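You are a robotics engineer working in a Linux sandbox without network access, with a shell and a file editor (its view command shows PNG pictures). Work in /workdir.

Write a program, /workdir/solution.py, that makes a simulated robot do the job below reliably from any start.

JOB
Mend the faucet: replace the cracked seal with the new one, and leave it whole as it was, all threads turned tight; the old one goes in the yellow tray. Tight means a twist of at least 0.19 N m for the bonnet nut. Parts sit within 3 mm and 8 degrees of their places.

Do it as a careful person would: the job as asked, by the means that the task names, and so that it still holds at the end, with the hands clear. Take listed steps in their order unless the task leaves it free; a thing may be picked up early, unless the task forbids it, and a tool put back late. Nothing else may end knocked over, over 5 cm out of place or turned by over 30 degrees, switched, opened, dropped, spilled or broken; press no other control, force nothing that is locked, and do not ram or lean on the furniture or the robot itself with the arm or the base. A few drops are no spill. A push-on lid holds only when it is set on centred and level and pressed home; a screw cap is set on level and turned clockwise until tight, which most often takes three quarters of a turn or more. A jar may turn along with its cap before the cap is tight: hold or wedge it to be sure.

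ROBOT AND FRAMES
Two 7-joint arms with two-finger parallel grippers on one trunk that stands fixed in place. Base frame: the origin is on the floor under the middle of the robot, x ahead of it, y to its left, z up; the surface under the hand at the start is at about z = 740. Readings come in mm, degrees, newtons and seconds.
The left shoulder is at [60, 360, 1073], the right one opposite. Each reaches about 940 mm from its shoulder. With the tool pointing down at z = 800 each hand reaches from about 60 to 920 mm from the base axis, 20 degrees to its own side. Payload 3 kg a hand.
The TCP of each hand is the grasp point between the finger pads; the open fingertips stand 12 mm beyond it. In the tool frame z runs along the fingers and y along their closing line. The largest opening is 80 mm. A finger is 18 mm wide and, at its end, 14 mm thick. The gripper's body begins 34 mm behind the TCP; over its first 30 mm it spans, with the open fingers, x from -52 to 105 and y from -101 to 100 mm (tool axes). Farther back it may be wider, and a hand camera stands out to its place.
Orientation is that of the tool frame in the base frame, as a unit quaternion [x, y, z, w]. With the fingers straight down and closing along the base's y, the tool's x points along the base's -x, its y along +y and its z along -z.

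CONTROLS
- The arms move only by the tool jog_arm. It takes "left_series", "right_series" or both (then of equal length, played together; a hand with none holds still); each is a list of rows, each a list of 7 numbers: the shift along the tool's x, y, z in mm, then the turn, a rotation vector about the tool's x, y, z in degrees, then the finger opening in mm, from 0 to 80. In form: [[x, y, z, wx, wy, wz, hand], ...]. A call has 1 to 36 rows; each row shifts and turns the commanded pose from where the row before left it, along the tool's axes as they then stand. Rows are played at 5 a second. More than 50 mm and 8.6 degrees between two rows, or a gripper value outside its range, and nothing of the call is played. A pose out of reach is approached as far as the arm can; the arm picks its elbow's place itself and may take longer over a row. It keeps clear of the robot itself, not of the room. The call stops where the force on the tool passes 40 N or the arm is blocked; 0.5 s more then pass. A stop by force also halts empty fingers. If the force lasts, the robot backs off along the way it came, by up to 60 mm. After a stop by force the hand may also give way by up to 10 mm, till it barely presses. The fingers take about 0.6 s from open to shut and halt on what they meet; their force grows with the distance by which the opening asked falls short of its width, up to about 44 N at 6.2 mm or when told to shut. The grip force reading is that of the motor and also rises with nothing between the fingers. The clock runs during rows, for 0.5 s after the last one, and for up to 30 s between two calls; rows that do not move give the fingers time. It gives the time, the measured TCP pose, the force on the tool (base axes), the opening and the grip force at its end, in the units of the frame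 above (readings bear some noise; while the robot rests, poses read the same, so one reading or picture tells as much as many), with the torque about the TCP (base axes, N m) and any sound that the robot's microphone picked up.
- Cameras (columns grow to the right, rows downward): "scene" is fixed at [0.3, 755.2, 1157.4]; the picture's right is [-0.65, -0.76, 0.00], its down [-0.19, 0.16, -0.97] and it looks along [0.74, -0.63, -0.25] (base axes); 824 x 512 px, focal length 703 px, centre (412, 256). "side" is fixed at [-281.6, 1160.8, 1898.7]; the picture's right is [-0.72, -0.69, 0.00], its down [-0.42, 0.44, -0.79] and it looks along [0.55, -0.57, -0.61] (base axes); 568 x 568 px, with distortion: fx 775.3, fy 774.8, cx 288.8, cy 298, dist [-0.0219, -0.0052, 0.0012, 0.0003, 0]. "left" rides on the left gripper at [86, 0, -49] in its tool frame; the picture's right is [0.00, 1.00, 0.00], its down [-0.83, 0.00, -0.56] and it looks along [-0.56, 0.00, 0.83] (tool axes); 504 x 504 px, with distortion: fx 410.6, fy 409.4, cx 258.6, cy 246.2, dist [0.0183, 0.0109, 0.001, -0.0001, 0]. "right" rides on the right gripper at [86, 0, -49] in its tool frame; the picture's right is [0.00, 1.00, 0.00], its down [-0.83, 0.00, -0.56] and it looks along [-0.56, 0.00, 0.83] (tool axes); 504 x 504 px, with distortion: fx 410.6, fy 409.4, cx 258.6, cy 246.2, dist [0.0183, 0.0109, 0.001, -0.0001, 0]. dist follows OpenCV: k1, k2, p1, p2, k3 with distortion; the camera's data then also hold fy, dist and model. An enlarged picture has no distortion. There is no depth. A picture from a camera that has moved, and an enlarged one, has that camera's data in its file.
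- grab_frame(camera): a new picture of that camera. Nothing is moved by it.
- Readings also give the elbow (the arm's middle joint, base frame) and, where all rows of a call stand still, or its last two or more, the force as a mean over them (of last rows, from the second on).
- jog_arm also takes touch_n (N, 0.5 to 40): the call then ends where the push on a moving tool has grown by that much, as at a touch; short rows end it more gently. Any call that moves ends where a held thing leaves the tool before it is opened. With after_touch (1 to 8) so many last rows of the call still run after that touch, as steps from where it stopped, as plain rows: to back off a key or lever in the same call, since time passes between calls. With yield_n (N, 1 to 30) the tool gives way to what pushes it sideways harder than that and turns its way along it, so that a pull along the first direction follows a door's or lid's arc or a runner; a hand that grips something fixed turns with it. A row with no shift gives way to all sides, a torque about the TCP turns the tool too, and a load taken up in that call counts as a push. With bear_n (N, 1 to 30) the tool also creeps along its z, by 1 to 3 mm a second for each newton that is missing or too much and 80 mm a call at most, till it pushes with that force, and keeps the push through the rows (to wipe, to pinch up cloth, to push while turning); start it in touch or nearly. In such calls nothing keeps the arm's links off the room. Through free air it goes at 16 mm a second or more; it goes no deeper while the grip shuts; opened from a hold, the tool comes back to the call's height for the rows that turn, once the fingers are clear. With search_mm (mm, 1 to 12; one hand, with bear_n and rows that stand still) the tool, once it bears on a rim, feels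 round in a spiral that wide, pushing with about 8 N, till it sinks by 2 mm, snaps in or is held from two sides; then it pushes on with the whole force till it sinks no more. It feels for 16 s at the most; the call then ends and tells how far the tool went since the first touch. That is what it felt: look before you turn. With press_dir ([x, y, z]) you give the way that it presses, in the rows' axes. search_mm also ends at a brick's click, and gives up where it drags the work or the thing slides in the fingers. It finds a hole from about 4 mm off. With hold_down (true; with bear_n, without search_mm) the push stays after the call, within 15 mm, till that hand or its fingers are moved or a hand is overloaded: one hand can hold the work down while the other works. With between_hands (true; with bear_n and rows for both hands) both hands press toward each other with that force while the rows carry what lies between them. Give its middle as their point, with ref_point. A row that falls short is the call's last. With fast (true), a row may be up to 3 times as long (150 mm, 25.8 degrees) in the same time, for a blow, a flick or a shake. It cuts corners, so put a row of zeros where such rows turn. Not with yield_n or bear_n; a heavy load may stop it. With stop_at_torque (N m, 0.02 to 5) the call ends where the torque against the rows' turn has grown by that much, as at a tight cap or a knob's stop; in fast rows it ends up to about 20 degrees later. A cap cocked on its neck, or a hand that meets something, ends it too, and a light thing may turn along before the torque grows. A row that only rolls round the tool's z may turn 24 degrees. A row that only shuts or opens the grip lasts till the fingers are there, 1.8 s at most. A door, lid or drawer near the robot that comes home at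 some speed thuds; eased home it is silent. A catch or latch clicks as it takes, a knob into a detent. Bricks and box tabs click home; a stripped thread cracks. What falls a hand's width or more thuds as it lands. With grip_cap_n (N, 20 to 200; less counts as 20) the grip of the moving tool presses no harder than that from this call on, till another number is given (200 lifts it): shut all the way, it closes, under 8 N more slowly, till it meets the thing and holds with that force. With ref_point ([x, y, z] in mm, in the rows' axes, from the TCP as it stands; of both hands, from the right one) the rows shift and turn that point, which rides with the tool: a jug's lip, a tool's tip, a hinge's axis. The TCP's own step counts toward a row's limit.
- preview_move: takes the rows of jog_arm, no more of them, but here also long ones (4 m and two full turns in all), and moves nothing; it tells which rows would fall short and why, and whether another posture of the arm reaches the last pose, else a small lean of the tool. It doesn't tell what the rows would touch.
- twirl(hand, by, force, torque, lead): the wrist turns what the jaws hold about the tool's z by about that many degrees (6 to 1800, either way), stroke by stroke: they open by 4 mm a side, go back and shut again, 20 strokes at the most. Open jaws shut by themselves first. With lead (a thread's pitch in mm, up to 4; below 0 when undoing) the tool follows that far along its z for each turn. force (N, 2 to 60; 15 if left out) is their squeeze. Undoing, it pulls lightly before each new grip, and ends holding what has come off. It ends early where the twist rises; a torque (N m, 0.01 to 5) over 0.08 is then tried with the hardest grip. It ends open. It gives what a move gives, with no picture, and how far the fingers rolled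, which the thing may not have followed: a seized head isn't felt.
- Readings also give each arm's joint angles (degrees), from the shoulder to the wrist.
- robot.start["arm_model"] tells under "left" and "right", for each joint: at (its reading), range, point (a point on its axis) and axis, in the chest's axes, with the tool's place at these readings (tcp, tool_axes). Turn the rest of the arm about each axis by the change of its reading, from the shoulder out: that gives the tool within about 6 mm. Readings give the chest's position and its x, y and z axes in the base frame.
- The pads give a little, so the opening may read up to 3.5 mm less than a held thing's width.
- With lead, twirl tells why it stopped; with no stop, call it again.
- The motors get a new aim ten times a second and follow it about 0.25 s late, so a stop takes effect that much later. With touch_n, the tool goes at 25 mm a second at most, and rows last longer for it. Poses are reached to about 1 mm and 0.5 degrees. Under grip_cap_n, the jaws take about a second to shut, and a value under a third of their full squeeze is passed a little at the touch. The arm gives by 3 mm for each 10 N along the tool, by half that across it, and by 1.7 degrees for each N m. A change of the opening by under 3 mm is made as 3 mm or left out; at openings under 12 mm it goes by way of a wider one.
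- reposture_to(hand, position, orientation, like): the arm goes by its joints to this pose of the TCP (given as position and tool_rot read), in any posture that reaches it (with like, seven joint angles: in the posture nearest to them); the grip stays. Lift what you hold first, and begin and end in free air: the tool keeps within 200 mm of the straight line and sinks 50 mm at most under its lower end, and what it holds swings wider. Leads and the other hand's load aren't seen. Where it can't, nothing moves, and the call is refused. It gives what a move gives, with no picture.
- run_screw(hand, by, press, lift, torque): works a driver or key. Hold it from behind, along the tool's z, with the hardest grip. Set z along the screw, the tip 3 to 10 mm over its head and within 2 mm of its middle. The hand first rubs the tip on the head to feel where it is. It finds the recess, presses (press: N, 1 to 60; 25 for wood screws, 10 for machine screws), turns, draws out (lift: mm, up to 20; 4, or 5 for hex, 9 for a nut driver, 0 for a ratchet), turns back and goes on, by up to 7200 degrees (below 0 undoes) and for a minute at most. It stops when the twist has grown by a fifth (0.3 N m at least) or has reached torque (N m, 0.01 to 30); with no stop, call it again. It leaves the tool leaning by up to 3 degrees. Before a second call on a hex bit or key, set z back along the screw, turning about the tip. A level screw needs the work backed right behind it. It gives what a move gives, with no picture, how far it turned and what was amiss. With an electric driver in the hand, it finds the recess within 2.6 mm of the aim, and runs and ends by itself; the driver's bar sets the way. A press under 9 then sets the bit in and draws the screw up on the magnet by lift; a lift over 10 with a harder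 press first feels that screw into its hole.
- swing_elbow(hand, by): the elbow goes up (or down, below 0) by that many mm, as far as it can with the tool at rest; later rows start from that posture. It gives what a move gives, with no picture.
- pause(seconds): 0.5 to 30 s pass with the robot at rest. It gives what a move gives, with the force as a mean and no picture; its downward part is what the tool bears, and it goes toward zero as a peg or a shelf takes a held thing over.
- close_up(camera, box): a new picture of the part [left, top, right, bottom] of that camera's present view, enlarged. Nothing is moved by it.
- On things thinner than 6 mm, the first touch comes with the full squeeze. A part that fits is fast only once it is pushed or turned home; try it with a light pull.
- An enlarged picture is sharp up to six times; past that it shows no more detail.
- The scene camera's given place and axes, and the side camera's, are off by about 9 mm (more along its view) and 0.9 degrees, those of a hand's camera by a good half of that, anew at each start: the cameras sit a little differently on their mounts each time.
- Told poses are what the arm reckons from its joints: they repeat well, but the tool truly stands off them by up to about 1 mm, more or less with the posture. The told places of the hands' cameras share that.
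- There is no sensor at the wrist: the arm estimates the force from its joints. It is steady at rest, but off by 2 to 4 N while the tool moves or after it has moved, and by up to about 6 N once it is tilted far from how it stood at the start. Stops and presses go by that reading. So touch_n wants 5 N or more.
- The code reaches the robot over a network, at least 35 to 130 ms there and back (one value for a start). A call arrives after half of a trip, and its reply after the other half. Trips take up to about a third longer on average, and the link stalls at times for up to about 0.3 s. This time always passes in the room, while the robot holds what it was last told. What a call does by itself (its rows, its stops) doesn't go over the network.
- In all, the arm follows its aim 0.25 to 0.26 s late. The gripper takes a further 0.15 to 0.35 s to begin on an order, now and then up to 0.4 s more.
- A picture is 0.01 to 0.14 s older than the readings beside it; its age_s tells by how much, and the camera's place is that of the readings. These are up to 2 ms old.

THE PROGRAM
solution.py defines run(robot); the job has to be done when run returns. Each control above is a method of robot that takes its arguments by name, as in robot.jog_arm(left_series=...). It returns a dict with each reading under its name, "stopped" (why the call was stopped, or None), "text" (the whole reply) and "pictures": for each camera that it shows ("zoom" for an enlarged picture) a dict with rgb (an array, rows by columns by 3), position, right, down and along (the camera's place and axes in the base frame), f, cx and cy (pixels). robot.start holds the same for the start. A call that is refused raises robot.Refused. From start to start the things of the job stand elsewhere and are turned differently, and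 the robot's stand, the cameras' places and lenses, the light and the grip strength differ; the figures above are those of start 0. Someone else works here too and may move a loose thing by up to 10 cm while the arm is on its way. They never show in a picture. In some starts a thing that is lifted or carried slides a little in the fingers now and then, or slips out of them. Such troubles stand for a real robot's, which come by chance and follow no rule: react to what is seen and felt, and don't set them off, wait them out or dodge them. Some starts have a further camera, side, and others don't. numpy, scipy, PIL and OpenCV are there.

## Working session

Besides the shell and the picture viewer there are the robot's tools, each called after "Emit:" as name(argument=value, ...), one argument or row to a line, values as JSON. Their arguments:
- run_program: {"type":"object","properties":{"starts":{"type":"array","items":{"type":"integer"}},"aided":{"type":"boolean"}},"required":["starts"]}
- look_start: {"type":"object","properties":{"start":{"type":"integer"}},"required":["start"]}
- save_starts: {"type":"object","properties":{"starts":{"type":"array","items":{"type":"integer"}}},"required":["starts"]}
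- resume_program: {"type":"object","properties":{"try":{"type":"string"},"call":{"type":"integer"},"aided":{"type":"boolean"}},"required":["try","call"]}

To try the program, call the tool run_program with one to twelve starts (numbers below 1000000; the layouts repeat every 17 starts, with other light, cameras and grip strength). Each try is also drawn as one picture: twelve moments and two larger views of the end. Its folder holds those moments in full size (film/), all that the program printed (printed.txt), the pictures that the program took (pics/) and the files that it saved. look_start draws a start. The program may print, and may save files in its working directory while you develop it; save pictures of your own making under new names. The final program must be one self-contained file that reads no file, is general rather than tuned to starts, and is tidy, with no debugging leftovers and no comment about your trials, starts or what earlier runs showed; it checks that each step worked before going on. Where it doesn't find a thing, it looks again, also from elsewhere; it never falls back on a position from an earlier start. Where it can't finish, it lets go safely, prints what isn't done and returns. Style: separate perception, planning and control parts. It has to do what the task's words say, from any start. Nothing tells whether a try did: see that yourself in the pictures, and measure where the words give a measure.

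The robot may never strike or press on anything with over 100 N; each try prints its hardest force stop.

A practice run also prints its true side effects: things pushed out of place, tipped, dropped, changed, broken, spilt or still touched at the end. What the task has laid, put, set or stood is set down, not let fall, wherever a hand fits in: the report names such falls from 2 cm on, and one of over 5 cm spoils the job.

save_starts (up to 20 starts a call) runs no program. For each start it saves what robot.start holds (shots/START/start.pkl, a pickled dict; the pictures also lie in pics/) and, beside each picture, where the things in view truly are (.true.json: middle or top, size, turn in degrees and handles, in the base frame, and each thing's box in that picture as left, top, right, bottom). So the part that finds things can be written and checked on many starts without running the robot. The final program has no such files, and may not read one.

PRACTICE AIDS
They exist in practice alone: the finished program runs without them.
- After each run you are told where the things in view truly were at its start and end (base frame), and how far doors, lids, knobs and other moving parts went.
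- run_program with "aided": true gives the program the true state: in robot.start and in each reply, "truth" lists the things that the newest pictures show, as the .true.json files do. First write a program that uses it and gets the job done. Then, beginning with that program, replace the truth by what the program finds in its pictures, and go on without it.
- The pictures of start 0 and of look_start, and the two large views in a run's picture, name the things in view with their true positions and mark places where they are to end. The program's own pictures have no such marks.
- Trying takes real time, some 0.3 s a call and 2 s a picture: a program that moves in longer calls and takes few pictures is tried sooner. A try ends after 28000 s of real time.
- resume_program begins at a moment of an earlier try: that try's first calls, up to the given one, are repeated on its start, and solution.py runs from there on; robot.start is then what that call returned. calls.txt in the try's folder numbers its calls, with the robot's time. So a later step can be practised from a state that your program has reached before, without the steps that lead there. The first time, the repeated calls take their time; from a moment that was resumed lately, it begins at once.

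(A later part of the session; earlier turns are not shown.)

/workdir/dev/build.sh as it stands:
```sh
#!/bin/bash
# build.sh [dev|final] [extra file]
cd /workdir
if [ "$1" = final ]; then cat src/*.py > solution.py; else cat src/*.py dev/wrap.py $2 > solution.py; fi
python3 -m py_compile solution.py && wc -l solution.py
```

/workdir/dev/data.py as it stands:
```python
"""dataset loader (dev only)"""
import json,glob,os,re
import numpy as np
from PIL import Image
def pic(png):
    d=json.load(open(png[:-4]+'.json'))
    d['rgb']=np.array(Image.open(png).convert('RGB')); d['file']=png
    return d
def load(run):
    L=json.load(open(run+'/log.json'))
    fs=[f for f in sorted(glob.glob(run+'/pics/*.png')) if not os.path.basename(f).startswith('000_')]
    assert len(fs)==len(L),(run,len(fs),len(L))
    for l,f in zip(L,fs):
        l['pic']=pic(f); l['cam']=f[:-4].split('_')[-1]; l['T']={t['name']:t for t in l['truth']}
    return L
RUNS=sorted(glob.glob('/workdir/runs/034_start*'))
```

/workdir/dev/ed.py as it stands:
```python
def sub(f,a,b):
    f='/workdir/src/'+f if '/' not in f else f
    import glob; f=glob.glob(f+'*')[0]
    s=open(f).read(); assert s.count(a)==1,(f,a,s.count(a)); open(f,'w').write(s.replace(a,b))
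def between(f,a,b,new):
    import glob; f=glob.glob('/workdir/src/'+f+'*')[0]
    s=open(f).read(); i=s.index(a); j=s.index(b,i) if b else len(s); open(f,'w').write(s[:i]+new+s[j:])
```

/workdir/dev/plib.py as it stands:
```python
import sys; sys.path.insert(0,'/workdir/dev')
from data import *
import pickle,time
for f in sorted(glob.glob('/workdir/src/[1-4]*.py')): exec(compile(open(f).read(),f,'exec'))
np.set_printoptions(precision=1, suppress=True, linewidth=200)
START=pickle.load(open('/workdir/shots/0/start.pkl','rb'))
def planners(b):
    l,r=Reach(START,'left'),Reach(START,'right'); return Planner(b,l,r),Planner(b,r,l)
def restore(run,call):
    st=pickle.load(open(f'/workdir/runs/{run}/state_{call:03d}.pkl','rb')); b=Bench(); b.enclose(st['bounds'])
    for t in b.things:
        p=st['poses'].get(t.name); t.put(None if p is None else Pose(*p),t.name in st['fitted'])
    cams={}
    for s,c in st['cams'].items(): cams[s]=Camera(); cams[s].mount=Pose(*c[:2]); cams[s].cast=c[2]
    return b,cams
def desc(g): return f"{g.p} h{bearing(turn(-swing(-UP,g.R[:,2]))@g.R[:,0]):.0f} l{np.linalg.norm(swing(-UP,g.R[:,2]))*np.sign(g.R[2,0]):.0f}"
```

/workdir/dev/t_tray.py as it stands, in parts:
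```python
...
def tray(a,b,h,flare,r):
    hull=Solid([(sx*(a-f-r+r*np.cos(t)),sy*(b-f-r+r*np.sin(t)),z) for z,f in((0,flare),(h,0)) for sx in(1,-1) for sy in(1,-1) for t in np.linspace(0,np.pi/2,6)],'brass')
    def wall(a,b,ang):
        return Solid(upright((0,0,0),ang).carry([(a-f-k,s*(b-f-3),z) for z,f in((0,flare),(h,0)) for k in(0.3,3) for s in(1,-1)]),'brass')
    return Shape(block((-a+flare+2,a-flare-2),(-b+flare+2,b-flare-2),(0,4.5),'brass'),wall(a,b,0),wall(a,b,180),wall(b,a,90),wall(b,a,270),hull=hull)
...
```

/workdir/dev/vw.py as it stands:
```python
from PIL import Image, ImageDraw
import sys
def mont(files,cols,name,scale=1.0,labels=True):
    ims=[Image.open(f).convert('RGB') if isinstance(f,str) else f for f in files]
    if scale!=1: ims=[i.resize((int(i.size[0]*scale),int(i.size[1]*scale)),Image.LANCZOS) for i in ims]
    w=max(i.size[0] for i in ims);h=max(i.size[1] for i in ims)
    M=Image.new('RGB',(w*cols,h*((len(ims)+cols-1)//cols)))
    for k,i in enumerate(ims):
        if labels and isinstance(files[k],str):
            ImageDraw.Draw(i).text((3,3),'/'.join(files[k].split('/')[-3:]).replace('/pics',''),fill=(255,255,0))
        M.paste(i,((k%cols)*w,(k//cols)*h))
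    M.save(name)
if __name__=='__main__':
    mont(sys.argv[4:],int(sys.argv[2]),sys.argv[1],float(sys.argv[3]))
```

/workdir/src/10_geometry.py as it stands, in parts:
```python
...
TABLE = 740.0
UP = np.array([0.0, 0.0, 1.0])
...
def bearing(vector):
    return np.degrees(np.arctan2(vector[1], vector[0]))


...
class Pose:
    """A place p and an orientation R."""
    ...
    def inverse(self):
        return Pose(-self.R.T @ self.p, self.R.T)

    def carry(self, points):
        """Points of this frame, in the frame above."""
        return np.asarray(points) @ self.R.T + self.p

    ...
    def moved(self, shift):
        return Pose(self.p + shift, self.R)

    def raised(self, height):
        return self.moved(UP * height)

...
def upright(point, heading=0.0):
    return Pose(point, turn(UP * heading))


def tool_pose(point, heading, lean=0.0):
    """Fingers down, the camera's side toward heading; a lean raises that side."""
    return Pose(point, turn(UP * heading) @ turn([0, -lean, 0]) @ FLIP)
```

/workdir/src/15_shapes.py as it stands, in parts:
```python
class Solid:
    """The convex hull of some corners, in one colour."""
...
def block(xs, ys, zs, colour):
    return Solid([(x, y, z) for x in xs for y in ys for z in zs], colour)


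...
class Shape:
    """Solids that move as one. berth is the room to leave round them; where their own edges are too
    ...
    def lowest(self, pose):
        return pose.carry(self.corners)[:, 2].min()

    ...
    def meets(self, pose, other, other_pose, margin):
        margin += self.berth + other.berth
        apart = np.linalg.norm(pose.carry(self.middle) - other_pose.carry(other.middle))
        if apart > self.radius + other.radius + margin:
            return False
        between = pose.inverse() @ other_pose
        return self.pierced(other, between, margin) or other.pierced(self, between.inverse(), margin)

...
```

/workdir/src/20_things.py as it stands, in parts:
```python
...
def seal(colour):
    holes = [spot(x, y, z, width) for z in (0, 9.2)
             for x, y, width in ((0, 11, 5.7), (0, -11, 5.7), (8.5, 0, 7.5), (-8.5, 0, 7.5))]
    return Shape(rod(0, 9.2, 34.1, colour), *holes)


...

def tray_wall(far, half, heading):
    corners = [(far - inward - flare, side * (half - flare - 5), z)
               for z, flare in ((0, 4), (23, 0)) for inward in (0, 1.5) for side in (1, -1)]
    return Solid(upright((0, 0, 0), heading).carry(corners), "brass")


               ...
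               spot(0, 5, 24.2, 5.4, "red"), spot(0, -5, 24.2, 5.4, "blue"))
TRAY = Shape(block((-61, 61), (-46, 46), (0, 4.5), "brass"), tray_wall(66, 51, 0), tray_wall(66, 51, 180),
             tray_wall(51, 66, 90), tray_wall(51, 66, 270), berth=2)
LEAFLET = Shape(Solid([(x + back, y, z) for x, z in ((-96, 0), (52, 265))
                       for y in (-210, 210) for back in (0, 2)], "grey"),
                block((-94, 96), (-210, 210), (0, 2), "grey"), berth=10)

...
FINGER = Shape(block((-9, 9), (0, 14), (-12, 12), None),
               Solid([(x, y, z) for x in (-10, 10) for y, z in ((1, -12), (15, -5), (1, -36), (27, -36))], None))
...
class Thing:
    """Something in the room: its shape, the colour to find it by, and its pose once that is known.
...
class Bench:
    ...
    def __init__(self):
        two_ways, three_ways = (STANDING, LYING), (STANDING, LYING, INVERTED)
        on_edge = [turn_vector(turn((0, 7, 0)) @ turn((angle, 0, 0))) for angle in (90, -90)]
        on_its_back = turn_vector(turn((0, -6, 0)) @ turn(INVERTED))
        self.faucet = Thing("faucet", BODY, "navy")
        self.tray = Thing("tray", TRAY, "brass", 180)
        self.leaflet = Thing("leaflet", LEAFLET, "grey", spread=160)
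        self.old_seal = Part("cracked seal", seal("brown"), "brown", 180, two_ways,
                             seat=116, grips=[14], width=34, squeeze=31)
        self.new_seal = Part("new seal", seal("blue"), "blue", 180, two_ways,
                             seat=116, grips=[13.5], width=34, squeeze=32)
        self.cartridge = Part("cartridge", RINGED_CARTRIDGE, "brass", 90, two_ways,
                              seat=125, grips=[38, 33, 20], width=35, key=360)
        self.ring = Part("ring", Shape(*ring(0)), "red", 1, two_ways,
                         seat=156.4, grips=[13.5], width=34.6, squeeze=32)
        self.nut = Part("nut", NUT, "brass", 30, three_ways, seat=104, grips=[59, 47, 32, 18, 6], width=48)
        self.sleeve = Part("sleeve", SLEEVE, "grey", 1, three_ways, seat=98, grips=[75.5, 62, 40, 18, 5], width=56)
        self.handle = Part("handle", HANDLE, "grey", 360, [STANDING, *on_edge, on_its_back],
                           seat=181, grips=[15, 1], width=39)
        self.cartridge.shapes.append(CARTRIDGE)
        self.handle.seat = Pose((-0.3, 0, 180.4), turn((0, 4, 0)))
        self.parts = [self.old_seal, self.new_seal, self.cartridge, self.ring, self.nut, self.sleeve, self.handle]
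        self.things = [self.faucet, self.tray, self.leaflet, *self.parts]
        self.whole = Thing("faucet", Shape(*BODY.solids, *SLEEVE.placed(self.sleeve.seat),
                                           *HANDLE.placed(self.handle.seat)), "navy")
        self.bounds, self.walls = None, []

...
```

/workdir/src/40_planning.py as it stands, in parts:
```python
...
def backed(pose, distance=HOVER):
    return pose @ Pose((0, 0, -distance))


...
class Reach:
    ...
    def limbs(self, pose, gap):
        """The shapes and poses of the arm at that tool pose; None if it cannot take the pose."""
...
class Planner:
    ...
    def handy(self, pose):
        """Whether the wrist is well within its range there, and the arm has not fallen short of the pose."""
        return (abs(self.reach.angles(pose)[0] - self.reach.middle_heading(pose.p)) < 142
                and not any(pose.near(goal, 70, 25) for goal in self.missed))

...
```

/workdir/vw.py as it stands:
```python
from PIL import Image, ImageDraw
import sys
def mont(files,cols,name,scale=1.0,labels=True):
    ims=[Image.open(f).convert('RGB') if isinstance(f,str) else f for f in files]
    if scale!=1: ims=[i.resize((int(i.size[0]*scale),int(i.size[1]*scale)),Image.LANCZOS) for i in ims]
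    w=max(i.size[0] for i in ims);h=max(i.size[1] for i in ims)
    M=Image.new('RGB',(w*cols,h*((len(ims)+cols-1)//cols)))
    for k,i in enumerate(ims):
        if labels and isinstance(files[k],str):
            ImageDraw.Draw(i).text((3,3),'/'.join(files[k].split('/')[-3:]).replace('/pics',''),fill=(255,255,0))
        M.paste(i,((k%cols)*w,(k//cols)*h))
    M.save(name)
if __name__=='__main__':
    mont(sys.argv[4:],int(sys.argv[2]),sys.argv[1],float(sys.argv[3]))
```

```bash
cd /workdir/dev && python3 - <<'EOF'
from ed import *
between('20','def tray_wall','SEAT = ','''def tray():
    """A floor and four walls that flare a little, in a hull with round corners."""
    flares = ((0, 3), (24, 0))
    walls = [Solid(upright((0, 0, 0), heading).carry([(far - inward - flare, side * (half - flare - 4), z)
                   for (z, flare), inward, side in product(flares, (0.3, 3), (1, -1))]), "brass")
             for far, half, heading in ((64, 50, 0), (50, 64, 90), (64, 50, 180), (50, 64, 270))]
    hull = Solid([(x * (55 - flare + 9 * np.cos(angle)), y * (41 - flare + 9 * np.sin(angle)), z)
                  for (z, flare), x, y, angle in product(flares, (1, -1), (1, -1), np.linspace(0, np.pi / 2, 6))], None)
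    return Shape(block((-59, 59), (-45, 45), (0, 4.5), "brass"), *walls, berth=2.5, hull=hull)


''')
between('20','TRAY = Shape','LEAFLET = ','')
sub('20','Thing("tray", TRAY,','Thing("tray", tray(),')
sub('20','for back in (0, 2)], "grey"),\n                block((-94, 96), (-210, 210), (0, 2), "grey"), berth=10)','for back in (0, 2)], "grey"),\n                block((-94, 96), (-210, 210), (0, 2), "grey"), berth=8)')
EOF
cd ..; dev/build.sh dev
```

```text
1629 solution.py
```

Emit:
run_program(
  starts=[7,16,0,13],
  aided=true,
)

```text
start 7: the program ran to its end; ended at 376 s after 89 calls; force stops 0; side effects: none; picture: runs/047_start7/film.png
truly, at the start (base frame, mm): new seal middle [711.0, -218.0, 744.0], turned 99.0 degrees; faucet handle middle [670.0, 7.0, 936.0], turned -90.0 degrees; trim sleeve middle [670.0, -30.0, 879.0], turned -90.0 degrees; scrap top [911.0, -172.0, 744.0], turned -102.0 degrees
truly, at the end (base frame, mm): new seal middle [711.0, -218.0, 744.0], turned 99.0 degrees; faucet cartridge middle [533.0, -166.0, 760.0], turned -13.0 degrees; pressure ring middle [533.0, -164.0, 759.0], turned -11.0 degrees; faucet handle middle [510.0, 19.0, 757.0], turned -89.0 degrees; bonnet nut middle [531.0, -178.0, 763.0], turned 170.0 degrees; trim sleeve middle [540.0, 199.0, 780.0], turned -86.0 degrees; cracked seal middle [670.0, -30.0, 860.0], turned -90.0 degrees; scrap top [911.0, -172.0, 744.0], turned -102.0 degrees; yellow tray middle [911.0, -172.0, 752.0], turned -102.0 degrees; faucet leaflet middle [885.0, 259.0, 873.0], turned -80.0 degrees

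start 16: the program ran to its end; ended at 795 s after 166 calls; force stops 0; side effects: none; picture: runs/047_start16/film.png
truly, at the start (base frame, mm): new seal middle [863.0, 54.0, 744.0], turned -126.0 degrees; faucet handle middle [670.0, 107.0, 936.0], turned -90.0 degrees; trim sleeve middle [670.0, 70.0, 879.0], turned -90.0 degrees; scrap top [714.0, -170.0, 744.0], turned -57.0 degrees; yellow tray middle [714.0, -170.0, 752.0], turned -57.0 degrees
truly, at the end (base frame, mm): new seal middle [863.0, 54.0, 744.0], turned -126.0 degrees; faucet cartridge middle [420.0, 225.0, 774.0], turned -89.0 degrees; pressure ring middle [421.0, 225.0, 775.0], turned -89.0 degrees; faucet handle middle [509.0, 105.0, 757.0], turned -90.0 degrees; bonnet nut middle [509.0, -75.0, 773.0], turned 36.0 degrees; trim sleeve middle [539.0, 285.0, 780.0], turned -90.0 degrees; cracked seal middle [698.0, -147.0, 748.0], turned -37.0 degrees; scrap top [713.0, -170.0, 744.0], turned -57.0 degrees

start 0: the program ran to its end; ended at 428 s after 113 calls; force stops 0; side effects: none; picture: runs/047_start0/film.png
truly, at the start (base frame, mm): new seal middle [674.0, -53.0, 744.0], turned -175.0 degrees; faucet handle middle [670.0, 107.0, 936.0], turned -90.0 degrees; trim sleeve middle [670.0, 70.0, 879.0], turned -90.0 degrees; scrap top [900.0, -78.0, 744.0], turned -87.0 degrees
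truly, at the end (base frame, mm): new seal middle [674.0, -53.0, 744.0], turned -175.0 degrees; faucet cartridge middle [422.0, 235.0, 774.0], turned -90.0 degrees; pressure ring middle [423.0, 235.0, 775.0], turned -90.0 degrees; faucet handle middle [511.0, 115.0, 757.0], turned -90.0 degrees; bonnet nut middle [510.0, -66.0, 773.0], turned -145.0 degrees; trim sleeve middle [541.0, 295.0, 780.0], turned -84.0 degrees; cracked seal middle [670.0, 70.0, 860.0], turned -90.0 degrees; scrap top [900.0, -78.0, 744.0], turned -87.0 degrees

start 13: the program ran to its end; ended at 354 s after 92 calls; force stops 0; side effects: none; picture: runs/047_start13/film.png
truly, at the start (base frame, mm): new seal middle [725.0, -50.0, 744.0], turned -106.0 degrees; faucet handle middle [670.0, 107.0, 936.0], turned -90.0 degrees; trim sleeve middle [670.0, 70.0, 879.0], turned -90.0 degrees; scrap top [885.0, -57.0, 744.0], turned -74.0 degrees; faucet leaflet middle [769.0, 422.0, 873.0], turned -77.0 degrees
truly, at the end (base frame, mm): new seal middle [725.0, -50.0, 744.0], turned -106.0 degrees; faucet cartridge middle [421.0, 231.0, 774.0], turned -90.0 degrees; pressure ring middle [421.0, 231.0, 775.0], turned -90.0 degrees; faucet handle middle [510.0, 111.0, 757.0], turned -90.0 degrees; bonnet nut middle [510.0, -70.0, 773.0], turned 36.0 degrees; trim sleeve middle [541.0, 291.0, 780.0], turned -90.0 degrees; cracked seal middle [670.0, 70.0, 860.0], turned -90.0 degrees; scrap top [885.0, -57.0, 744.0], turned -74.0 degrees
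```

```bash
cd /workdir && for s in 7 0; do echo == $s; grep -v '^\s*$' runs/047_start$s/printed.txt | cut -c1-150; done
```

```text
== 7
STEP survey  c0 t0 cpu1
  8 id faucet s0.38 (680.8 -33.3 745.1) h90 t0.4 8s
  8 id leaflet s0.23 (904.4 257.8 740.3) h10 t0.0 4s
STEP calibrate left c8 t9 cpu15
  18 cal n7 (1.3 -5.9 5.5) (0.5 0.2 0.2) F(670.0 -29.4 740.0) 89.8 s0.65
STEP calibrate right c18 t37 cpu27
  25 cal n4 (-1.2 3.7 1.6) (-0.1 0.1 -0.0) F(669.9 -29.2 740.0) 89.9 s0.62
STEP spot leaflet c25 t65 cpu34
  25 id leaflet s0.37 (889.4 258.0 740.4) h9 t0.3 E(4.4 -0.3 -0.1) 5s
STEP spot tray c25 t65 cpu39
  25 id tray s0.62 (911.4 -171.8 740.1) h-103 t0.1 E(0.4 0.2 0.1) 6s
STEP spot new seal c25 t65 cpu45
  25 id new seal s0.47 (711.4 -217.2 740.7) h99 t0.0 E(0.4 0.8 1.3) 26s
STEP take_off handle c25 t65 cpu71
  28 stk handle s0.83 (669.9 -29.6 920.2) h90 t3.9 E(0.1 0.6 -0.3) off(0.1 0.1 -0.2)
  30 feel l (0.2 0.2 35.3)>(0.5 0.1 0.4) h90 l0 w60.9
  32 feel l (0.3 0.1 -15.5)>(0.1 0.0 0.5) h90 l0 w39.5
  33 held handle s0.80 (670.4 -29.4 937.1) h90 t4.6 E(0.4 1.0 0.1) mv(0.9 0.3 0.7)
  36 held handle s0.81 (510.5 -16.4 764.1) h90 t0.5 E(0.1 0.6 -0.8) mv(0.2 -0.3 -0.3)
  38 feel l (0.4 0.6 15.7)>(0.7 -0.5 4.4) h90 l4 w39.5 touch
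  42 trk handle s0.59 (510.2 -15.6 739.5) h90 t0.2 E(-0.0 1.5 0.6)
STEP take_off sleeve c42 t126 cpu75
  44 stk sleeve s0.82 (670.1 -29.5 837.6) h88 t0.1 E(0.0 0.6 -1.3) off(-0.1 -0.0 -0.4)
  46 feel l (-0.2 -0.4 35.3)>(-0.6 -0.2 -0.6) h90 l0 w78.3
   48 heard: pop
  48 feel l (-0.5 -0.2 -16.6)>(0.1 0.5 -0.2) h90 l0 w55.2
  49 held sleeve s0.82 (670.7 -29.2 854.3) h87 t0.3 E(-0.5 0.9 -0.5) mv(0.0 -0.1 0.3)
  52 held sleeve s0.76 (540.0 199.1 763.2) h87 t0.2 E(-0.0 0.2 -0.7) mv(-0.2 0.1 -0.7)
  54 feel l (-0.4 -0.8 14.8)>(0.1 -0.1 4.7) h90 l0 w55.0 touch
  58 trk sleeve s0.65 (539.9 199.7 739.7) h94 t0.1 E(-0.1 0.7 -0.1)
STEP take_off nut c58 t155 cpu80
  60 stk nut s0.82 (670.1 -29.6 843.7) h75 t0.1 E(0.1 0.3 0.2) off(-0.2 -0.0 -0.3)
  62 feel l (0.7 0.6 34.3)>(-0.6 0.4 0.2) h105 l0 w70.1
   63 twirl -1800 dz 2.6 None gap 70.3 63s
   64 twirl -1272 dz 2.7 None gap 70.3 65s
   65 twirl -624 dz 6.8 it has come off its thread and is still held gap 47.2 56s
  67 feel l (0.0 0.0 -16.1)>(0.3 0.6 0.7) h-70 l1 w47.2
  68 held nut s0.80 (669.7 -29.0 872.5) h-63 t1.5 E(-0.0 0.7 0.0) mv(-0.7 -0.5 -0.2)
Trying again: the arm fell short of its goal
  72 held nut s0.82 (650.1 -45.4 945.6) h-58 t1.4 E(-0.6 0.3 1.0) mv(-0.0 -0.0 -0.1)
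  75 feel l (0.0 0.0 252.8)>(0.2 -0.2 242.3) h-65 l1 w47.2 touch
   77 heard: thud
Trying again: the arm fell short of its goal
STEP take_off cartridge c78 t365 cpu83
Trying again: neither hand can get at the cartridge
Trying again: the arm fell short of its goal
Trying again: the arm fell short of its goal
Trying again: the arm fell short of its goal
Trying again: the arm fell short of its goal
Trying again: the arm fell short of its goal
Trying again: the arm fell short of its goal
Trying again: the arm fell short of its goal
Trying again: the arm fell short of its goal
Stopped: the arm fell short of its goal. Not done: take off the cartridge, lay the cracked seal in the tray, put on the new seal, put on the cartridge
END calls 89 t376 cpu85 elbow-358.1
== 0
STEP survey  c0 t0 cpu1
  8 id faucet s0.40 (665.7 67.4 739.1) h90 t0.4 8s
  8 id leaflet s0.21 (906.9 358.4 739.9) h-79 t0.6 3s
  10 id leaflet s0.21 (909.8 310.2 740.0) h-84 t0.5 E(124.1 -101.7 -0.5) 5s
  12 id leaflet s0.40 (784.3 411.0 739.3) h6 t0.5 E(-2.9 -2.4 -1.2) 7s
STEP calibrate left c12 t31 cpu27
  22 cal n9 (-1.6 3.8 -1.0) (0.1 0.4 -0.1) F(669.3 70.3 740.0) 89.9 s0.62
STEP calibrate right c22 t54 cpu41
  29 cal n4 (-3.2 2.3 -1.0) (-0.3 0.4 0.6) F(670.0 69.1 740.0) 89.9 s0.65
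STEP spot leaflet c29 t84 cpu49
  29 id leaflet s0.42 (786.6 413.2 741.0) h6 t0.2 E(0.1 -0.1 0.5) 9s
STEP spot tray c29 t84 cpu58
  29 id tray s0.62 (898.5 -77.4 739.6) h-87 t0.1 E(-1.5 0.7 -0.4) 9s
STEP spot new seal c29 t84 cpu67
  29 id new seal s0.51 (674.1 -53.0 739.8) h-174 t0.0 E(0.1 -0.0 0.4) 39s
STEP take_off handle c29 t84 cpu106
  32 stk handle s0.77 (669.5 70.3 920.5) h90 t3.8 E(-0.4 0.5 0.0) off(0.3 -0.1 0.1)
  34 feel l (-0.7 -0.3 35.2)>(-0.5 -0.4 -0.4) h90 l0 w61.1
  36 feel l (-0.3 -0.4 -16.7)>(-0.4 -0.2 0.3) h90 l0 w39.5
  37 held handle s0.79 (668.8 70.2 937.1) h90 t4.4 E(0.1 0.5 -0.7) mv(-0.8 -0.3 -0.0)
  40 held handle s0.82 (509.6 78.7 764.5) h90 t0.2 E(-0.1 0.8 -0.7) mv(-0.3 -0.3 -0.5)
  42 feel l (-0.5 0.0 15.1)>(0.2 0.3 3.4) h90 l4 w39.5 touch
  46 trk handle s0.42 (509.6 79.9 739.4) h90 t0.2 E(-1.2 0.9 0.5)
STEP take_off sleeve c46 t146 cpu110
  48 stk sleeve s0.75 (669.4 70.2 838.1) h89 t0.1 E(-0.5 0.3 -0.7) off(-0.1 -0.1 0.1)
  50 feel l (-0.1 -0.9 35.1)>(-0.4 -0.0 -0.0) h90 l0 w78.5
   52 heard: pop
  52 feel l (0.4 0.3 -16.1)>(0.1 -0.3 0.5) h90 l0 w55.1
  53 held sleeve s0.71 (669.2 69.9 854.4) h89 t0.1 E(-0.8 0.8 -0.4) mv(-0.7 0.1 -0.2)
   STOPPED 54 stopped in row 6 (left hand): the held thing left the tool; the commanded pose i
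Trying again: stopped in row 6 (left hand): the held thing left the tool; the commanded pose is now the measured one
  62 stk sleeve s0.72 (669.5 70.5 839.2) h92 t0.1 E(-0.5 0.5 -0.7) off(0.2 -0.1 1.2)
  64 stk sleeve s0.74 (669.7 70.5 838.9) h92 t0.1 E(-0.3 0.6 -0.9) off(0.2 -0.3 0.9)
  66 feel l (-0.0 -0.1 34.6)>(-0.3 0.5 -0.0) h90 l0 w78.3
  68 feel l (-0.5 0.3 -16.1)>(0.3 -0.0 -0.0) h90 l0 w55.1
  69 held sleeve s0.69 (670.0 69.9 854.8) h92 t0.2 E(-0.1 -0.0 -1.0) mv(-0.2 -0.1 -0.1)
  72 held sleeve s0.74 (539.5 295.1 764.6) h93 t0.1 E(-0.4 0.1 -0.3) mv(-0.1 -0.0 0.2)
  74 feel l (-0.1 0.4 14.7)>(0.9 0.2 4.7) h90 l0 w54.9 touch
  78 trk sleeve s0.48 (540.1 295.3 739.8) h94 t0.2 E(-0.8 0.4 -0.0)
STEP take_off nut c78 t201 cpu118
  80 stk nut s0.78 (669.5 70.0 843.2) h75 t0.2 E(-0.4 -0.0 -0.3) off(-0.3 -0.1 -0.8)
  82 feel l (0.3 -0.2 34.4)>(-0.2 -0.2 0.3) h105 l0 w69.7
   83 twirl -1800 dz 2.7 None gap 70.2 65s
   84 twirl -1344 dz 2.6 None gap 70.2 65s
   85 twirl -720 dz 5.2 it has come off its thread and is still held gap 46.3 34s
  87 feel l (0.1 0.1 -15.5)>(-0.2 -0.3 0.5) h275 l0 w46.3
  88 held nut s0.83 (668.4 70.1 871.1) h-85 t0.6 E(-0.6 0.8 -0.4) mv(-0.8 0.6 0.6)
  91 held nut s0.77 (510.8 -65.0 765.4) h-130 t0.2 E(-0.2 0.9 -0.1) mv(0.4 -0.1 0.3)
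  93 feel l (0.2 0.1 15.7)>(0.2 -0.3 4.8) h230 l0 w46.3 touch
  97 trk nut s0.68 (509.7 -65.7 739.7) h-130 t0.1 E(-0.3 0.3 -0.8)
STEP take_off cartridge c97 t391 cpu123
  99 stk cartridge s0.71 (669.4 70.5 864.9) h85 t0.6 E(-0.7 0.1 0.4) off(0.1 -0.0 -0.1)
  101 feel l (-0.1 -0.4 35.2)>(0.5 0.1 -0.2) h85 l0 w57.2
  103 feel l (0.3 0.0 -16.1)>(-0.2 -0.3 0.4) h85 l0 w33.8
  104 held cartridge s0.78 (668.7 70.1 881.3) h88 t0.5 E(-0.3 0.8 -0.2) mv(0.0 0.1 -0.1)
  106 held cartridge s0.77 (419.2 234.3 764.2) h88 t0.3 E(-0.6 0.3 -0.3) mv(-0.2 -0.3 -0.0)
  108 feel l (0.2 0.4 14.8)>(0.7 0.3 5.4) h85 l1 w33.8 touch
  112 trk cartridge s0.54 (421.4 235.0 740.2) h91 t0.2 E(-0.5 -0.0 0.7)
STEP discard cracked seal c112 t420 cpu128
Trying again: neither hand reaches the tray
Trying again: neither hand reaches the tray
Trying again: neither hand reaches the tray
Trying again: neither hand reaches the tray
Trying again: neither hand reaches the tray
Trying again: neither hand reaches the tray
Trying again: neither hand reaches the tray
Trying again: neither hand reaches the tray
Trying again: neither hand reaches the tray
Stopped: neither hand reaches the tray. Not done: lay the cracked seal in the tray, put on the new seal, put on the cartridge, put on the ring, put on
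END calls 113 t428 cpu130 elbow-367.1
```

```bash
cd /workdir && for s in 13 16; do echo == $s; grep -v '^\s*$' runs/047_start$s/printed.txt | cut -c1-150 | grep -v ' feel ' | awk '/STEP take_off nut/{p=1} p||NR<14' | head -70; done
```

```text
== 13
STEP survey  c0 t0 cpu1
  8 id faucet s0.40 (669.9 64.6 745.2) h89 t0.6 7s
  8 id leaflet s0.26 (905.3 350.5 740.2) h-78 t0.4 4s
STEP calibrate left c8 t9 cpu14
  18 cal n7 (1.2 -4.3 5.9) (-0.2 0.3 0.1) F(669.6 69.5 740.0) 89.9 s0.65
STEP calibrate right c18 t35 cpu27
  25 cal n4 (0.2 4.4 1.1) (-0.4 0.4 -0.1) F(669.6 69.8 740.0) 89.9 s0.66
STEP spot leaflet c25 t65 cpu34
  25 id leaflet s0.24 (903.3 351.8 740.3) h-77 t0.2 E(134.5 -69.9 -0.2) 4s
STEP spot tray c25 t65 cpu37
  25 id tray s0.62 (884.1 -58.2 739.6) h-74 t0.1 E(-0.9 -1.2 -0.4) 7s
STEP spot new seal c25 t65 cpu44
  25 id new seal s0.48 (725.2 -50.4 740.0) h-106 t0.0 E(0.2 -0.4 0.6) 33s
STEP take_off nut c58 t154 cpu85
  60 stk nut s0.81 (669.5 68.8 844.0) h75 t0.1 E(-0.5 -1.3 0.5) off(-0.7 0.2 0.0)
   63 twirl -1800 dz 3.9 None gap 70.3 75s
   64 twirl -1008 dz 6.6 it has come off its thread and is still held gap 46.4 61s
  67 held nut s0.82 (669.1 70.4 871.8) h-84 t0.7 E(-0.6 0.2 0.3) mv(-0.7 -0.4 0.4)
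  70 held nut s0.79 (510.1 -68.9 764.9) h-129 t0.1 E(0.0 0.0 0.4) mv(0.5 0.0 0.2)
  76 trk nut s0.73 (509.7 -70.5 739.9) h-129 t0.0 E(-0.3 -0.5 -0.6)
STEP take_off cartridge c76 t317 cpu89
  78 stk cartridge s0.75 (669.7 69.4 865.6) h90 t0.8 E(-0.3 -1.1 1.1) off(-0.1 -0.0 0.6)
  83 held cartridge s0.77 (669.4 69.2 881.1) h91 t0.6 E(-0.4 -1.1 -0.4) mv(-0.0 -0.5 -1.0)
  85 held cartridge s0.76 (421.4 230.7 765.7) h91 t0.5 E(-0.4 -1.4 0.2) mv(0.1 -0.0 -0.1)
  91 trk cartridge s0.69 (420.6 230.2 740.2) h89 t0.2 E(-0.4 -0.9 0.7)
STEP discard cracked seal c91 t346 cpu93
Trying again: neither hand reaches the tray
Trying again: neither hand reaches the tray
Trying again: neither hand reaches the tray
Trying again: neither hand reaches the tray
Trying again: neither hand reaches the tray
Trying again: neither hand reaches the tray
Trying again: neither hand reaches the tray
Trying again: neither hand reaches the tray
Trying again: neither hand reaches the tray
Stopped: neither hand reaches the tray. Not done: lay the cracked seal in the tray, put on the new seal, put on the cartridge, put on the ring, put on
END calls 92 t354 cpu95 elbow-364.1
== 16
STEP survey  c0 t0 cpu1
  8 id faucet s0.46 (669.7 72.0 740.0) h90 t0.1 8s
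  8 id leaflet s0.36 (857.3 384.2 741.0) h-12 t0.2 4s
STEP calibrate left c8 t9 cpu14
  18 cal n7 (-1.4 2.1 1.3) (0.1 -0.1 -0.1) F(671.1 70.2 740.0) 90.0 s0.68
STEP calibrate right c18 t36 cpu27
  25 cal n4 (3.5 0.7 2.7) (-0.2 0.5 -0.2) F(670.6 70.0 740.0) 90.0 s0.64
STEP spot leaflet c25 t65 cpu34
  25 id leaflet s0.39 (857.9 382.3 740.7) h-11 t0.1 E(3.0 1.0 0.2) 4s
STEP spot tray c25 t65 cpu38
  25 id tray s0.68 (714.6 -170.9 739.6) h-57 t0.1 E(0.6 -0.8 -0.4) 5s
STEP spot new seal c25 t65 cpu43
  25 id new seal s0.42 (864.2 54.3 740.5) h54 t0.0 E(1.2 0.3 1.1) 35s
STEP take_off nut c58 t156 cpu87
  60 stk nut s0.83 (671.0 69.7 844.0) h75 t0.1 E(1.0 -0.3 0.5) off(-0.4 0.1 -0.0)
   63 twirl -1800 dz 5.0 None gap 70.1 74s
   64 twirl -744 dz 7.1 it has come off its thread and is still held gap 46.3 60s
  67 held nut s0.90 (670.6 70.4 871.8) h-84 t0.8 E(0.7 0.8 0.3) mv(0.4 -1.4 -0.4)
  70 held nut s0.82 (510.6 -74.9 765.1) h-129 t0.2 E(1.5 0.1 -0.4) mv(0.6 0.4 -0.5)
  76 trk nut s0.72 (510.2 -74.8 739.9) h-129 t0.1 E(1.2 0.3 -0.6)
STEP take_off cartridge c76 t316 cpu91
  78 stk cartridge s0.75 (671.1 70.6 865.3) h90 t1.2 E(1.1 -0.2 0.8) off(0.4 -0.1 0.3)
  83 held cartridge s0.80 (671.7 70.5 882.0) h90 t0.3 E(0.8 0.3 0.5) mv(-0.1 -0.2 0.7)
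  85 held cartridge s0.76 (420.1 224.6 765.5) h91 t0.2 E(1.2 -0.3 1.0) mv(0.3 -0.3 -0.0)
  91 trk cartridge s0.53 (421.0 225.2 740.2) h96 t0.2 E(1.1 0.2 0.7)
STEP discard cracked seal c91 t345 cpu95
  93 stk cracked seal s0.84 (670.9 70.3 856.0) h90 t0.1 E(0.9 0.3 0.6) off(0.1 0.1 -0.0)
  98 held cracked seal s0.85 (671.7 69.2 871.7) h91 t0.3 E(0.7 0.2 -0.7) mv(1.3 -0.9 -0.3)
  101 trk tray s0.60 (715.4 -170.8 740.0) h-57 t0.2 E(1.4 -0.7 0.0)
  103 held cracked seal s0.83 (700.5 -148.2 773.0) h142 t15.4 E(1.5 -0.4 -0.5) mv(-0.3 -0.3 -0.2)
  109 trk cracked seal s0.61 (699.3 -146.9 744.2) h143 t0.0 E(1.3 0.1 0.8)
  111 trk tray s0.63 (715.0 -170.7 739.9) h-57 t0.3 E(2.1 -0.8 -0.1)
  111 trk cracked seal s0.68 (700.0 -147.1 744.2) h143 t0.0 E(2.0 -0.1 0.8)
STEP put_on new seal c111 t383 cpu103
Trying again: neither hand can get at the new seal
  113 id new seal s0.61 (864.0 54.3 740.0) h-125 t0.0 E(1.0 0.3 0.6) 9s
  117 id new seal s0.63 (863.7 54.2 740.6) h-126 t0.0 E(0.7 0.2 1.2) 21s
Trying again: neither hand can get at the new seal
  119 id new seal s0.62 (864.0 54.2 740.0) h54 t0.0 E(1.0 0.2 0.6) 10s
  123 id new seal s0.66 (864.1 54.3 740.4) h54 t0.0 E(1.1 0.3 1.0) 19s
Trying again: neither hand can get at the new seal
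  125 id new seal s0.60 (864.0 54.0 740.0) h55 t0.0 E(1.0 -0.0 0.6) 9s
  129 id new seal s0.65 (864.0 54.3 740.4) h55 t0.0 E(1.0 0.3 1.0) 19s
Trying again: neither hand can get at the new seal
  131 id new seal s0.62 (864.1 54.2 740.0) h55 t0.0 E(1.1 0.2 0.6) 9s
  135 id new seal s0.63 (863.8 54.0 740.6) h54 t0.0 E(0.8 0.0 1.2) 19s
Trying again: neither hand can get at the new seal
  137 id new seal s0.60 (864.1 54.4 740.1) h55 t0.0 E(1.1 0.4 0.7) 9s
  141 id new seal s0.65 (863.8 54.3 740.6) h54 t0.1 E(0.8 0.3 1.2) 19s
Trying again: neither hand can get at the new seal
  143 id new seal s0.61 (863.9 54.4 740.0) h55 t0.0 E(0.8 0.4 0.6) 10s
  147 id new seal s0.65 (864.0 54.0 740.2) h54 t0.0 E(1.0 -0.0 0.8) 18s
Trying again: neither hand can get at the new seal
  149 id new seal s0.62 (864.2 54.2 740.0) h54 t0.0 E(1.2 0.2 0.6) 9s
  153 id new seal s0.65 (863.7 54.2 740.6) h-126 t0.0 E(0.7 0.2 1.2) 25s
Trying again: neither hand can get at the new seal
  155 id new seal s0.64 (864.3 54.3 740.0) h-126 t0.0 E(1.3 0.3 0.6) 11s
  159 id new seal s0.63 (863.7 54.3 740.7) h54 t0.0 E(0.7 0.3 1.3) 24s
Trying again: neither hand can get at the new seal
  161 id new seal s0.62 (863.9 54.1 740.0) h54 t0.0 E(0.9 0.1 0.6) 14s
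  165 id new seal s0.66 (864.1 54.3 740.1) h53 t0.0 E(1.1 0.3 0.7) 22s
Stopped: neither hand can get at the new seal. Not done: put on the new seal, put on the cartridge, put on the ring, put on the nut, put on the sleeve
END calls 166 t795 cpu437 elbow-367.9
```

```bash
cd /workdir/dev && cat >> plib.py <<'EOF'
def why(P,pose,gap,load=None,but=None,margin=1.5):
    b=P.bench; limbs=P.reach.limbs(pose,gap)
    if limbs is None: return '. '
    if not P.handy(pose): return ', '
    limbs+=[(load[0].shape, pose @ load[1])] if load else []
    for n,(s,p) in zip('ffhwap',limbs):
        for t in b.things:
            if t.pose is not None and t is not but and s.meets(p,t.shape,t.pose,margin): return n+t.name[0].upper()
        for o in b.walls:
            if s.meets(p,*o,margin): return n+'W'
        for o in P.other_arm:
            if s.meets(p,*o,margin): return n+'A'
    return 'ok'
EOF
cat > t_p7.py <<'EOF'
from plib import *
for run,call in (('047_start0',112),('047_start13',91)):
  b,_=restore(run,call); L,R=planners(b); seal=b.old_seal
  if '13' in run: b.leaflet.pose=upright((772,422,740),13)
  load = seal, tool_pose(UP * seal.grips[0], 0).inverse()
  print(run,b.tray.pose.p,b.tray.pose.heading)
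  for lean in (15,28,40,50,-15,-25):
    row=[]
    for shift in ((0,0),(0,-14),(28,-14),(28,0)):
      spot=b.tray.pose.carry((*shift,4.5)); out=''
      for side in range(-180,181,20) if lean<0 else range(100,261,10):
        tool=Pose(R=tool_pose(spot,bearing(R.reach.shoulder-spot)+side,lean).R)
        tool = tool.moved(spot - (tool @ load[1]).carry(seal.shape.middle))
        tool = tool.raised(spot[2] - min(seal.shape.lowest(tool @ load[1]), FINGER.lowest(tool) - 1.4)).raised(4)
        w=why(R,tool,34,load,seal)
        if w=='ok':
            w=next((why(R,backed(tool,k),45,None,seal).lower() for k in (0,20,45) if why(R,backed(tool,k),45,None,seal)!='ok'),'OK')
        out+=w
      row.append(out[:40] if lean>0 else out[14:26])
    print('%3d'%lean,' | '.join(row))
EOF
python3 t_p7.py; cat ../runs/047_start7/calls.txt | sed -n 64,80p; python3 ../vw.py ../v/a.png 4 0.9 $(ls ../runs/047_start7/pics/*left.png | tail -4) ../runs/047_start7/film/1[01]*
```

```text
047_start0 [898.5 -77.4 739.6] -87.33481234293691
 15 . . . . . . . . . . . . . . . . .  | . . . . . . . . . . . . . . . . .  | . . . . . . . . . . . . . . . . .  | . . . . . . . . . . . . . . . . . 
 28 . . . . . . . . . . . . . . . . .  | . . . . . . . pTpT, . . . . . . .  | . . . . . fTfTfTfT, , , . . . . .  | . . . . . . . . . . . . . . . . . 
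 40 . . . . . . pTpTpT, , . . . . . .  | . . . . pTpTpTpTpT, , , , . . . .  | . . . . fTfTfTfTfT, , , , . . . .  | . . . . . fTfTfTfT, , , . . . . . 
 50 . . . . . pTwNwNpT, , , . . . . .  | . . . . pTpTpTpTpT, , , , . . . .  | . . . fTfTfTfT. fT, , , , , . . .  | . . . . fTfTfTfTfT, , , , . . . . 
-15 . . . . . .  | . . . . . .  | . . . . . .  | . . . . . . 
-25 . . . . . .  | . . . . . .  | . fTfTfT. .  | . . . . . . 
047_start13 [884.1 -58.2 739.6] -74.0212035633295
 15 . . . . . . . . . . . . . . . . .  | . . . . . . . . . . . . . . . . .  | . . . . . . . . . . . . . . . . .  | . . . . . . . . . . . . . . . . . 
 28 . . . . . . . . . . . . . . . . .  | . . . . . pTpTpTpT, , , . . . . .  | . . . . . fTfTfTfT, , , . . . . .  | . . . . . . . . . . . . . . . . . 
 40 . . . . . pTpTpTpT, , , . . . . .  | . . . . fTpTpTpTpT, , , , . . . .  | . . . . fTfTfTfTfT, , , , . . . .  | . . . . . fTfTfTfT, , , . . . . . 
 50 . . . . pTpTpTpTpT, , , , . . . .  | . . . fTfTfTpT. pT, , , , , . . .  | . . . fTfTfTfT. fT, , , , , . . .  | . . . . hTfTfTfTfT, , , , . . . . 
-15 . . . . . .  | . . . . . .  | . . . . . .  | . . . . . . 
-25 . . . . . .  | . pTpTpT. .  | . fTfTfT. .  | . . . . . . 
64 291.1 s twirl
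65 346.9 s twirl
66 347.9 s jog_arm
67 350.5 s jog_arm
68 350.5 s grab_frame
69 353.1 s jog_arm
70 355.5 s jog_arm
71 357.2 s jog_arm
72 357.3 s grab_frame
73 358.7 s jog_arm
74 359.4 s jog_arm
75 361.4 s jog_arm
76 362.1 s jog_arm
77 363.5 s jog_arm
78 364.7 s jog_arm
79 367.0 s jog_arm
80 367.9 s jog_arm
```

View /workdir/v/a.png

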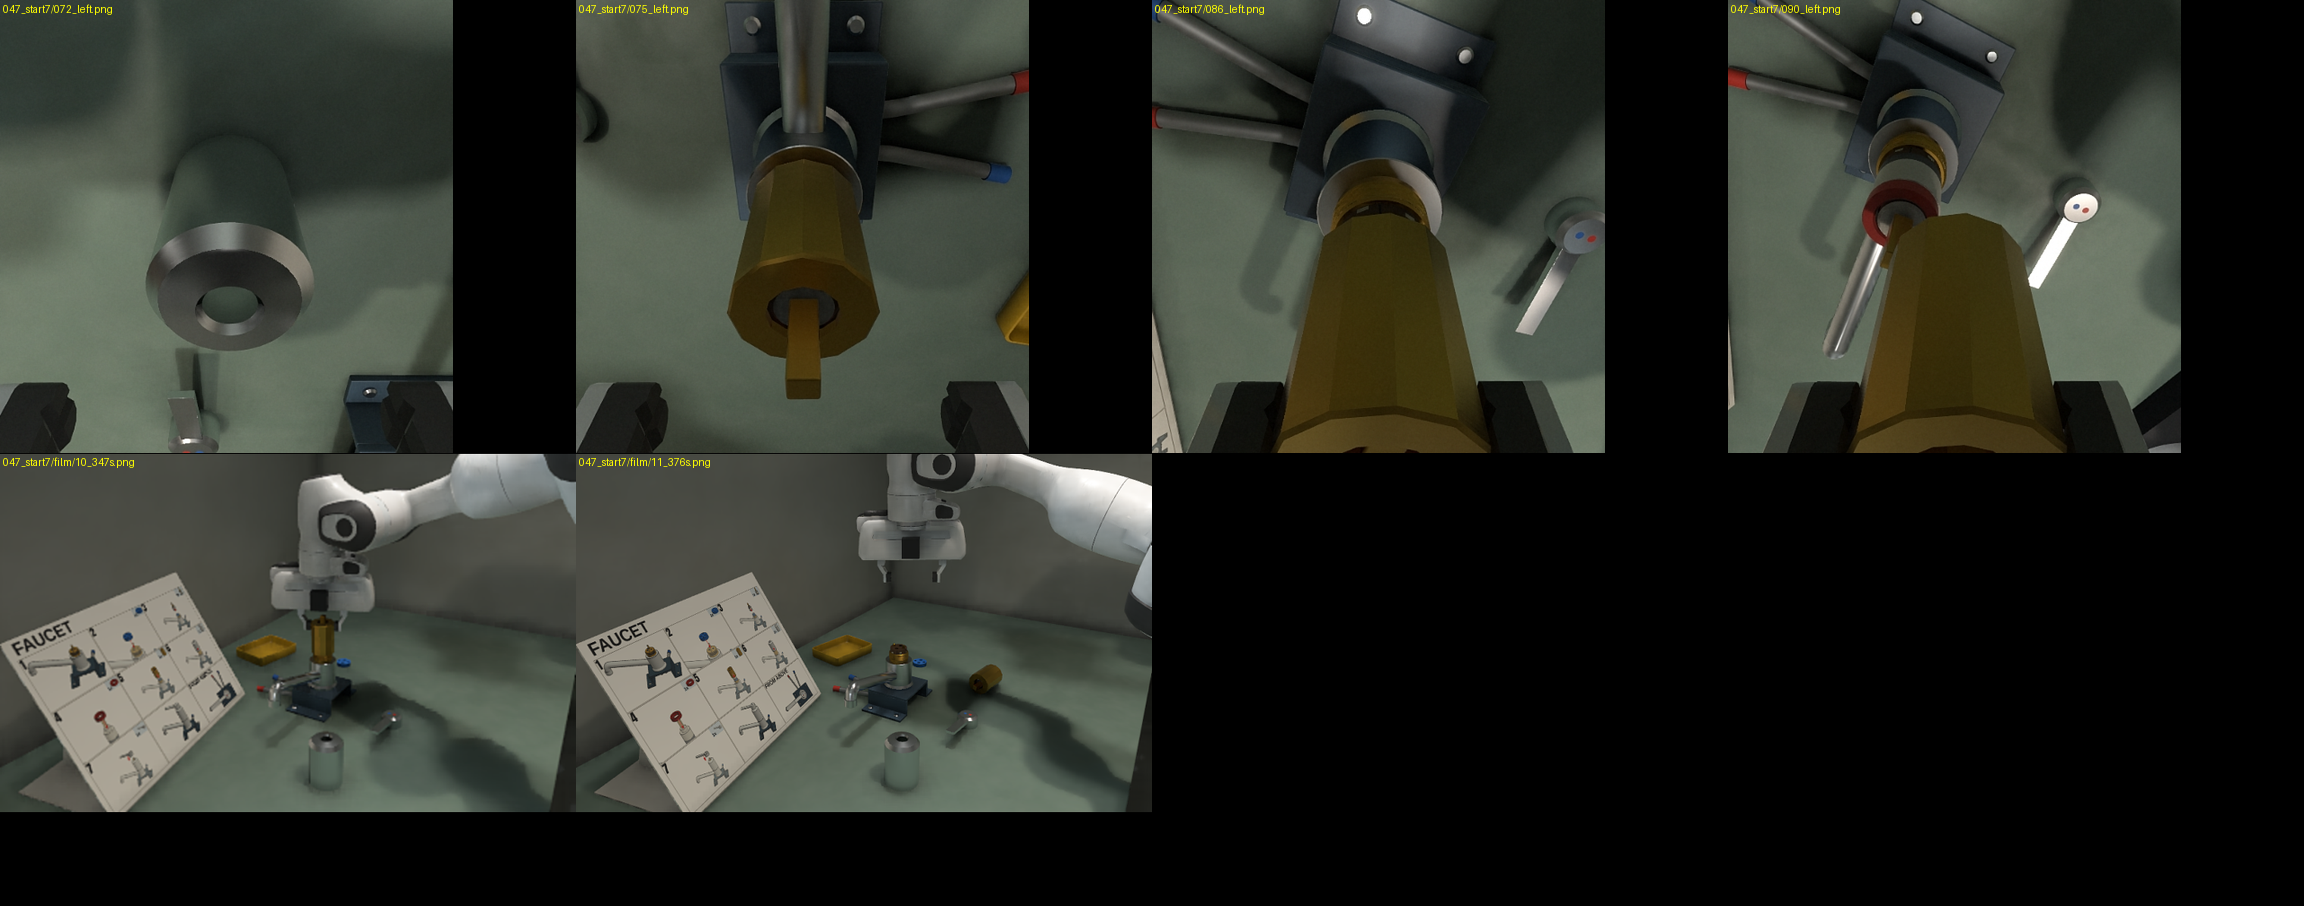

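```bash
cd /workdir/dev && python3 - <<'EOF'
import pickle
S=pickle.load(open('/workdir/shots/0/start.pkl','rb'))
for k,v in S['arm_model']['left'].items(): print(k,v)
print(S['arm_model']['right']['range'], [k for k in S])
EOF
cat > t_p8.py <<'EOF'
from plib import *
b,_=restore('047_start16',111); L,R=planners(b); part=b.new_seal
print(part.pose.p,b.leaflet.pose.carry(LEAFLET.corners)[[0,4]])
for P,n,hs in ((L,'L',range(-60,200,10)),(R,'R',range(-30,70,10))):
  print(n,list(hs))
  for lean in (-26,-20,20,25,30,35,40,45,50,55):
      out=''
      for h in hs:
        g=tool_pose(part.pose.carry(UP*13.5),h,lean); g=g.raised(max(TABLE + 1.4 - FINGER.lowest(g), 0))
        out+=why(P,g,45,None,part)+' '
      print('%3d'%lean,out)
EOF
python3 t_p8.py; python3 ../vw.py ../v/a.png 3 1.1 $(ls ../runs/047_start16/pics/*.png | tail -3) ../runs/047_start16/film/11*
```

```text
at [6.93, -12.74, 5.6, 117.99, 1.31, 74.83, 12.0]
range [[-164.0, 164.0], [-99.0, 99.0], [-164.0, 164.0], [6.0, 174.0], [-164.0, 164.0], [-33.0, 179.0], [-209.0, 119.0]]
point [[60.0, 360.0, 0.0], [60.0, 360.0, 0.0], [-9.2, 368.4, 308.2], [69.4, 350.8, 326.3], [452.5, 267.1, 304.5], [452.5, 267.1, 304.5], [538.3, 248.7, 197.3]]
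axis [[0.0, 0.0, -1.0], [0.1206, 0.9927, 0.0], [0.2188, -0.0266, -0.9754], [0.2144, 0.9765, 0.0215], [-0.9433, 0.2013, 0.264], [0.2086, 0.978, -0.0006], [0.0024, 0.0001, 1.0]]
slides [False, False, False, False, False, False, False]
tcp [538.1, 248.7, 97.3]
tool_axes [[-1.0, 0.0008, 0.0024], [0.0008, 1.0, -0.0001], [-0.0024, -0.0001, -1.0]]
[[-164.0, 164.0], [-99.0, 99.0], [-164.0, 164.0], [6.0, 174.0], [-164.0, 164.0], [-33.0, 179.0], [-209.0, 119.0]] ['stopped', 'text', 'time_s', 'left_position', 'left_tool_rot', 'left_ft_force', 'left_torque', 'left_finger_gap', 'left_grip_force', 'left_joint angles', 'left_elbow', 'right_position', 'right_tool_rot', 'right_ft_force', 'right_torque', 'right_finger_gap', 'right_grip_force', 'right_joint angles', 'right_elbow', 'chest position', 'chest axes', 'pictures', 'arm_model']
[864.2  54.3 740.5] [[ 722.   195.6  740.5]
 [ 867.2  165.6 1005.3]]
L [-60, -50, -40, -30, -20, -10, 0, 10, 20, 30, 40, 50, 60, 70, 80, 90, 100, 110, 120, 130, 140, 150, 160, 170, 180, 190]
-26 .  .  .  .  .  .  .  .  .  .  .  .  .  .  .  .  .  .  .  .  .  hF hF wF .  .  
-20 .  .  .  .  .  .  .  .  .  .  .  .  .  .  .  .  .  .  .  .  .  .  .  .  .  .  
 20 .  .  .  .  .  .  .  .  .  .  .  .  .  .  .  .  .  .  .  .  .  .  .  .  .  .  
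 25 .  .  .  ,  wF wF .  .  .  .  .  .  .  .  .  .  .  .  .  .  .  .  .  .  .  .  
 30 .  ,  ,  ,  wF wF wF .  .  .  .  .  .  .  .  .  .  .  .  .  .  .  .  .  .  .  
 35 .  ,  ,  ,  wF wF wF wF .  .  .  .  .  .  .  .  .  .  .  .  .  .  .  .  .  .  
 40 ,  ,  ,  ,  wF wF wF wF wF .  .  .  .  .  .  .  .  .  .  .  .  .  .  .  .  .  
 45 ,  ,  ,  ,  wF wF wF wF wF .  .  .  .  .  .  .  .  .  .  .  .  .  .  .  .  .  
 50 ,  ,  ,  ,  hF .  .  .  hF .  .  .  .  .  .  .  .  .  .  .  .  .  .  .  .  .  
 55 .  .  .  .  .  .  .  .  .  .  .  .  .  .  .  .  .  .  .  .  .  .  .  .  .  .  
R [-30, -20, -10, 0, 10, 20, 30, 40, 50, 60]
-26 .  .  .  .  .  .  .  .  .  .  
-20 .  .  .  .  .  .  .  .  .  .  
 20 .  .  .  .  .  .  .  .  .  .  
 25 .  .  .  .  .  .  .  .  .  .  
 30 .  .  .  .  .  .  .  .  .  .  
 35 .  .  .  .  .  .  .  .  .  .  
 40 .  .  .  .  .  .  .  .  .  .  
 45 .  .  .  .  .  .  .  .  .  .  
 50 .  .  .  .  .  .  .  .  .  .  
 55 .  .  .  .  .  .  .  .  .  .  
```

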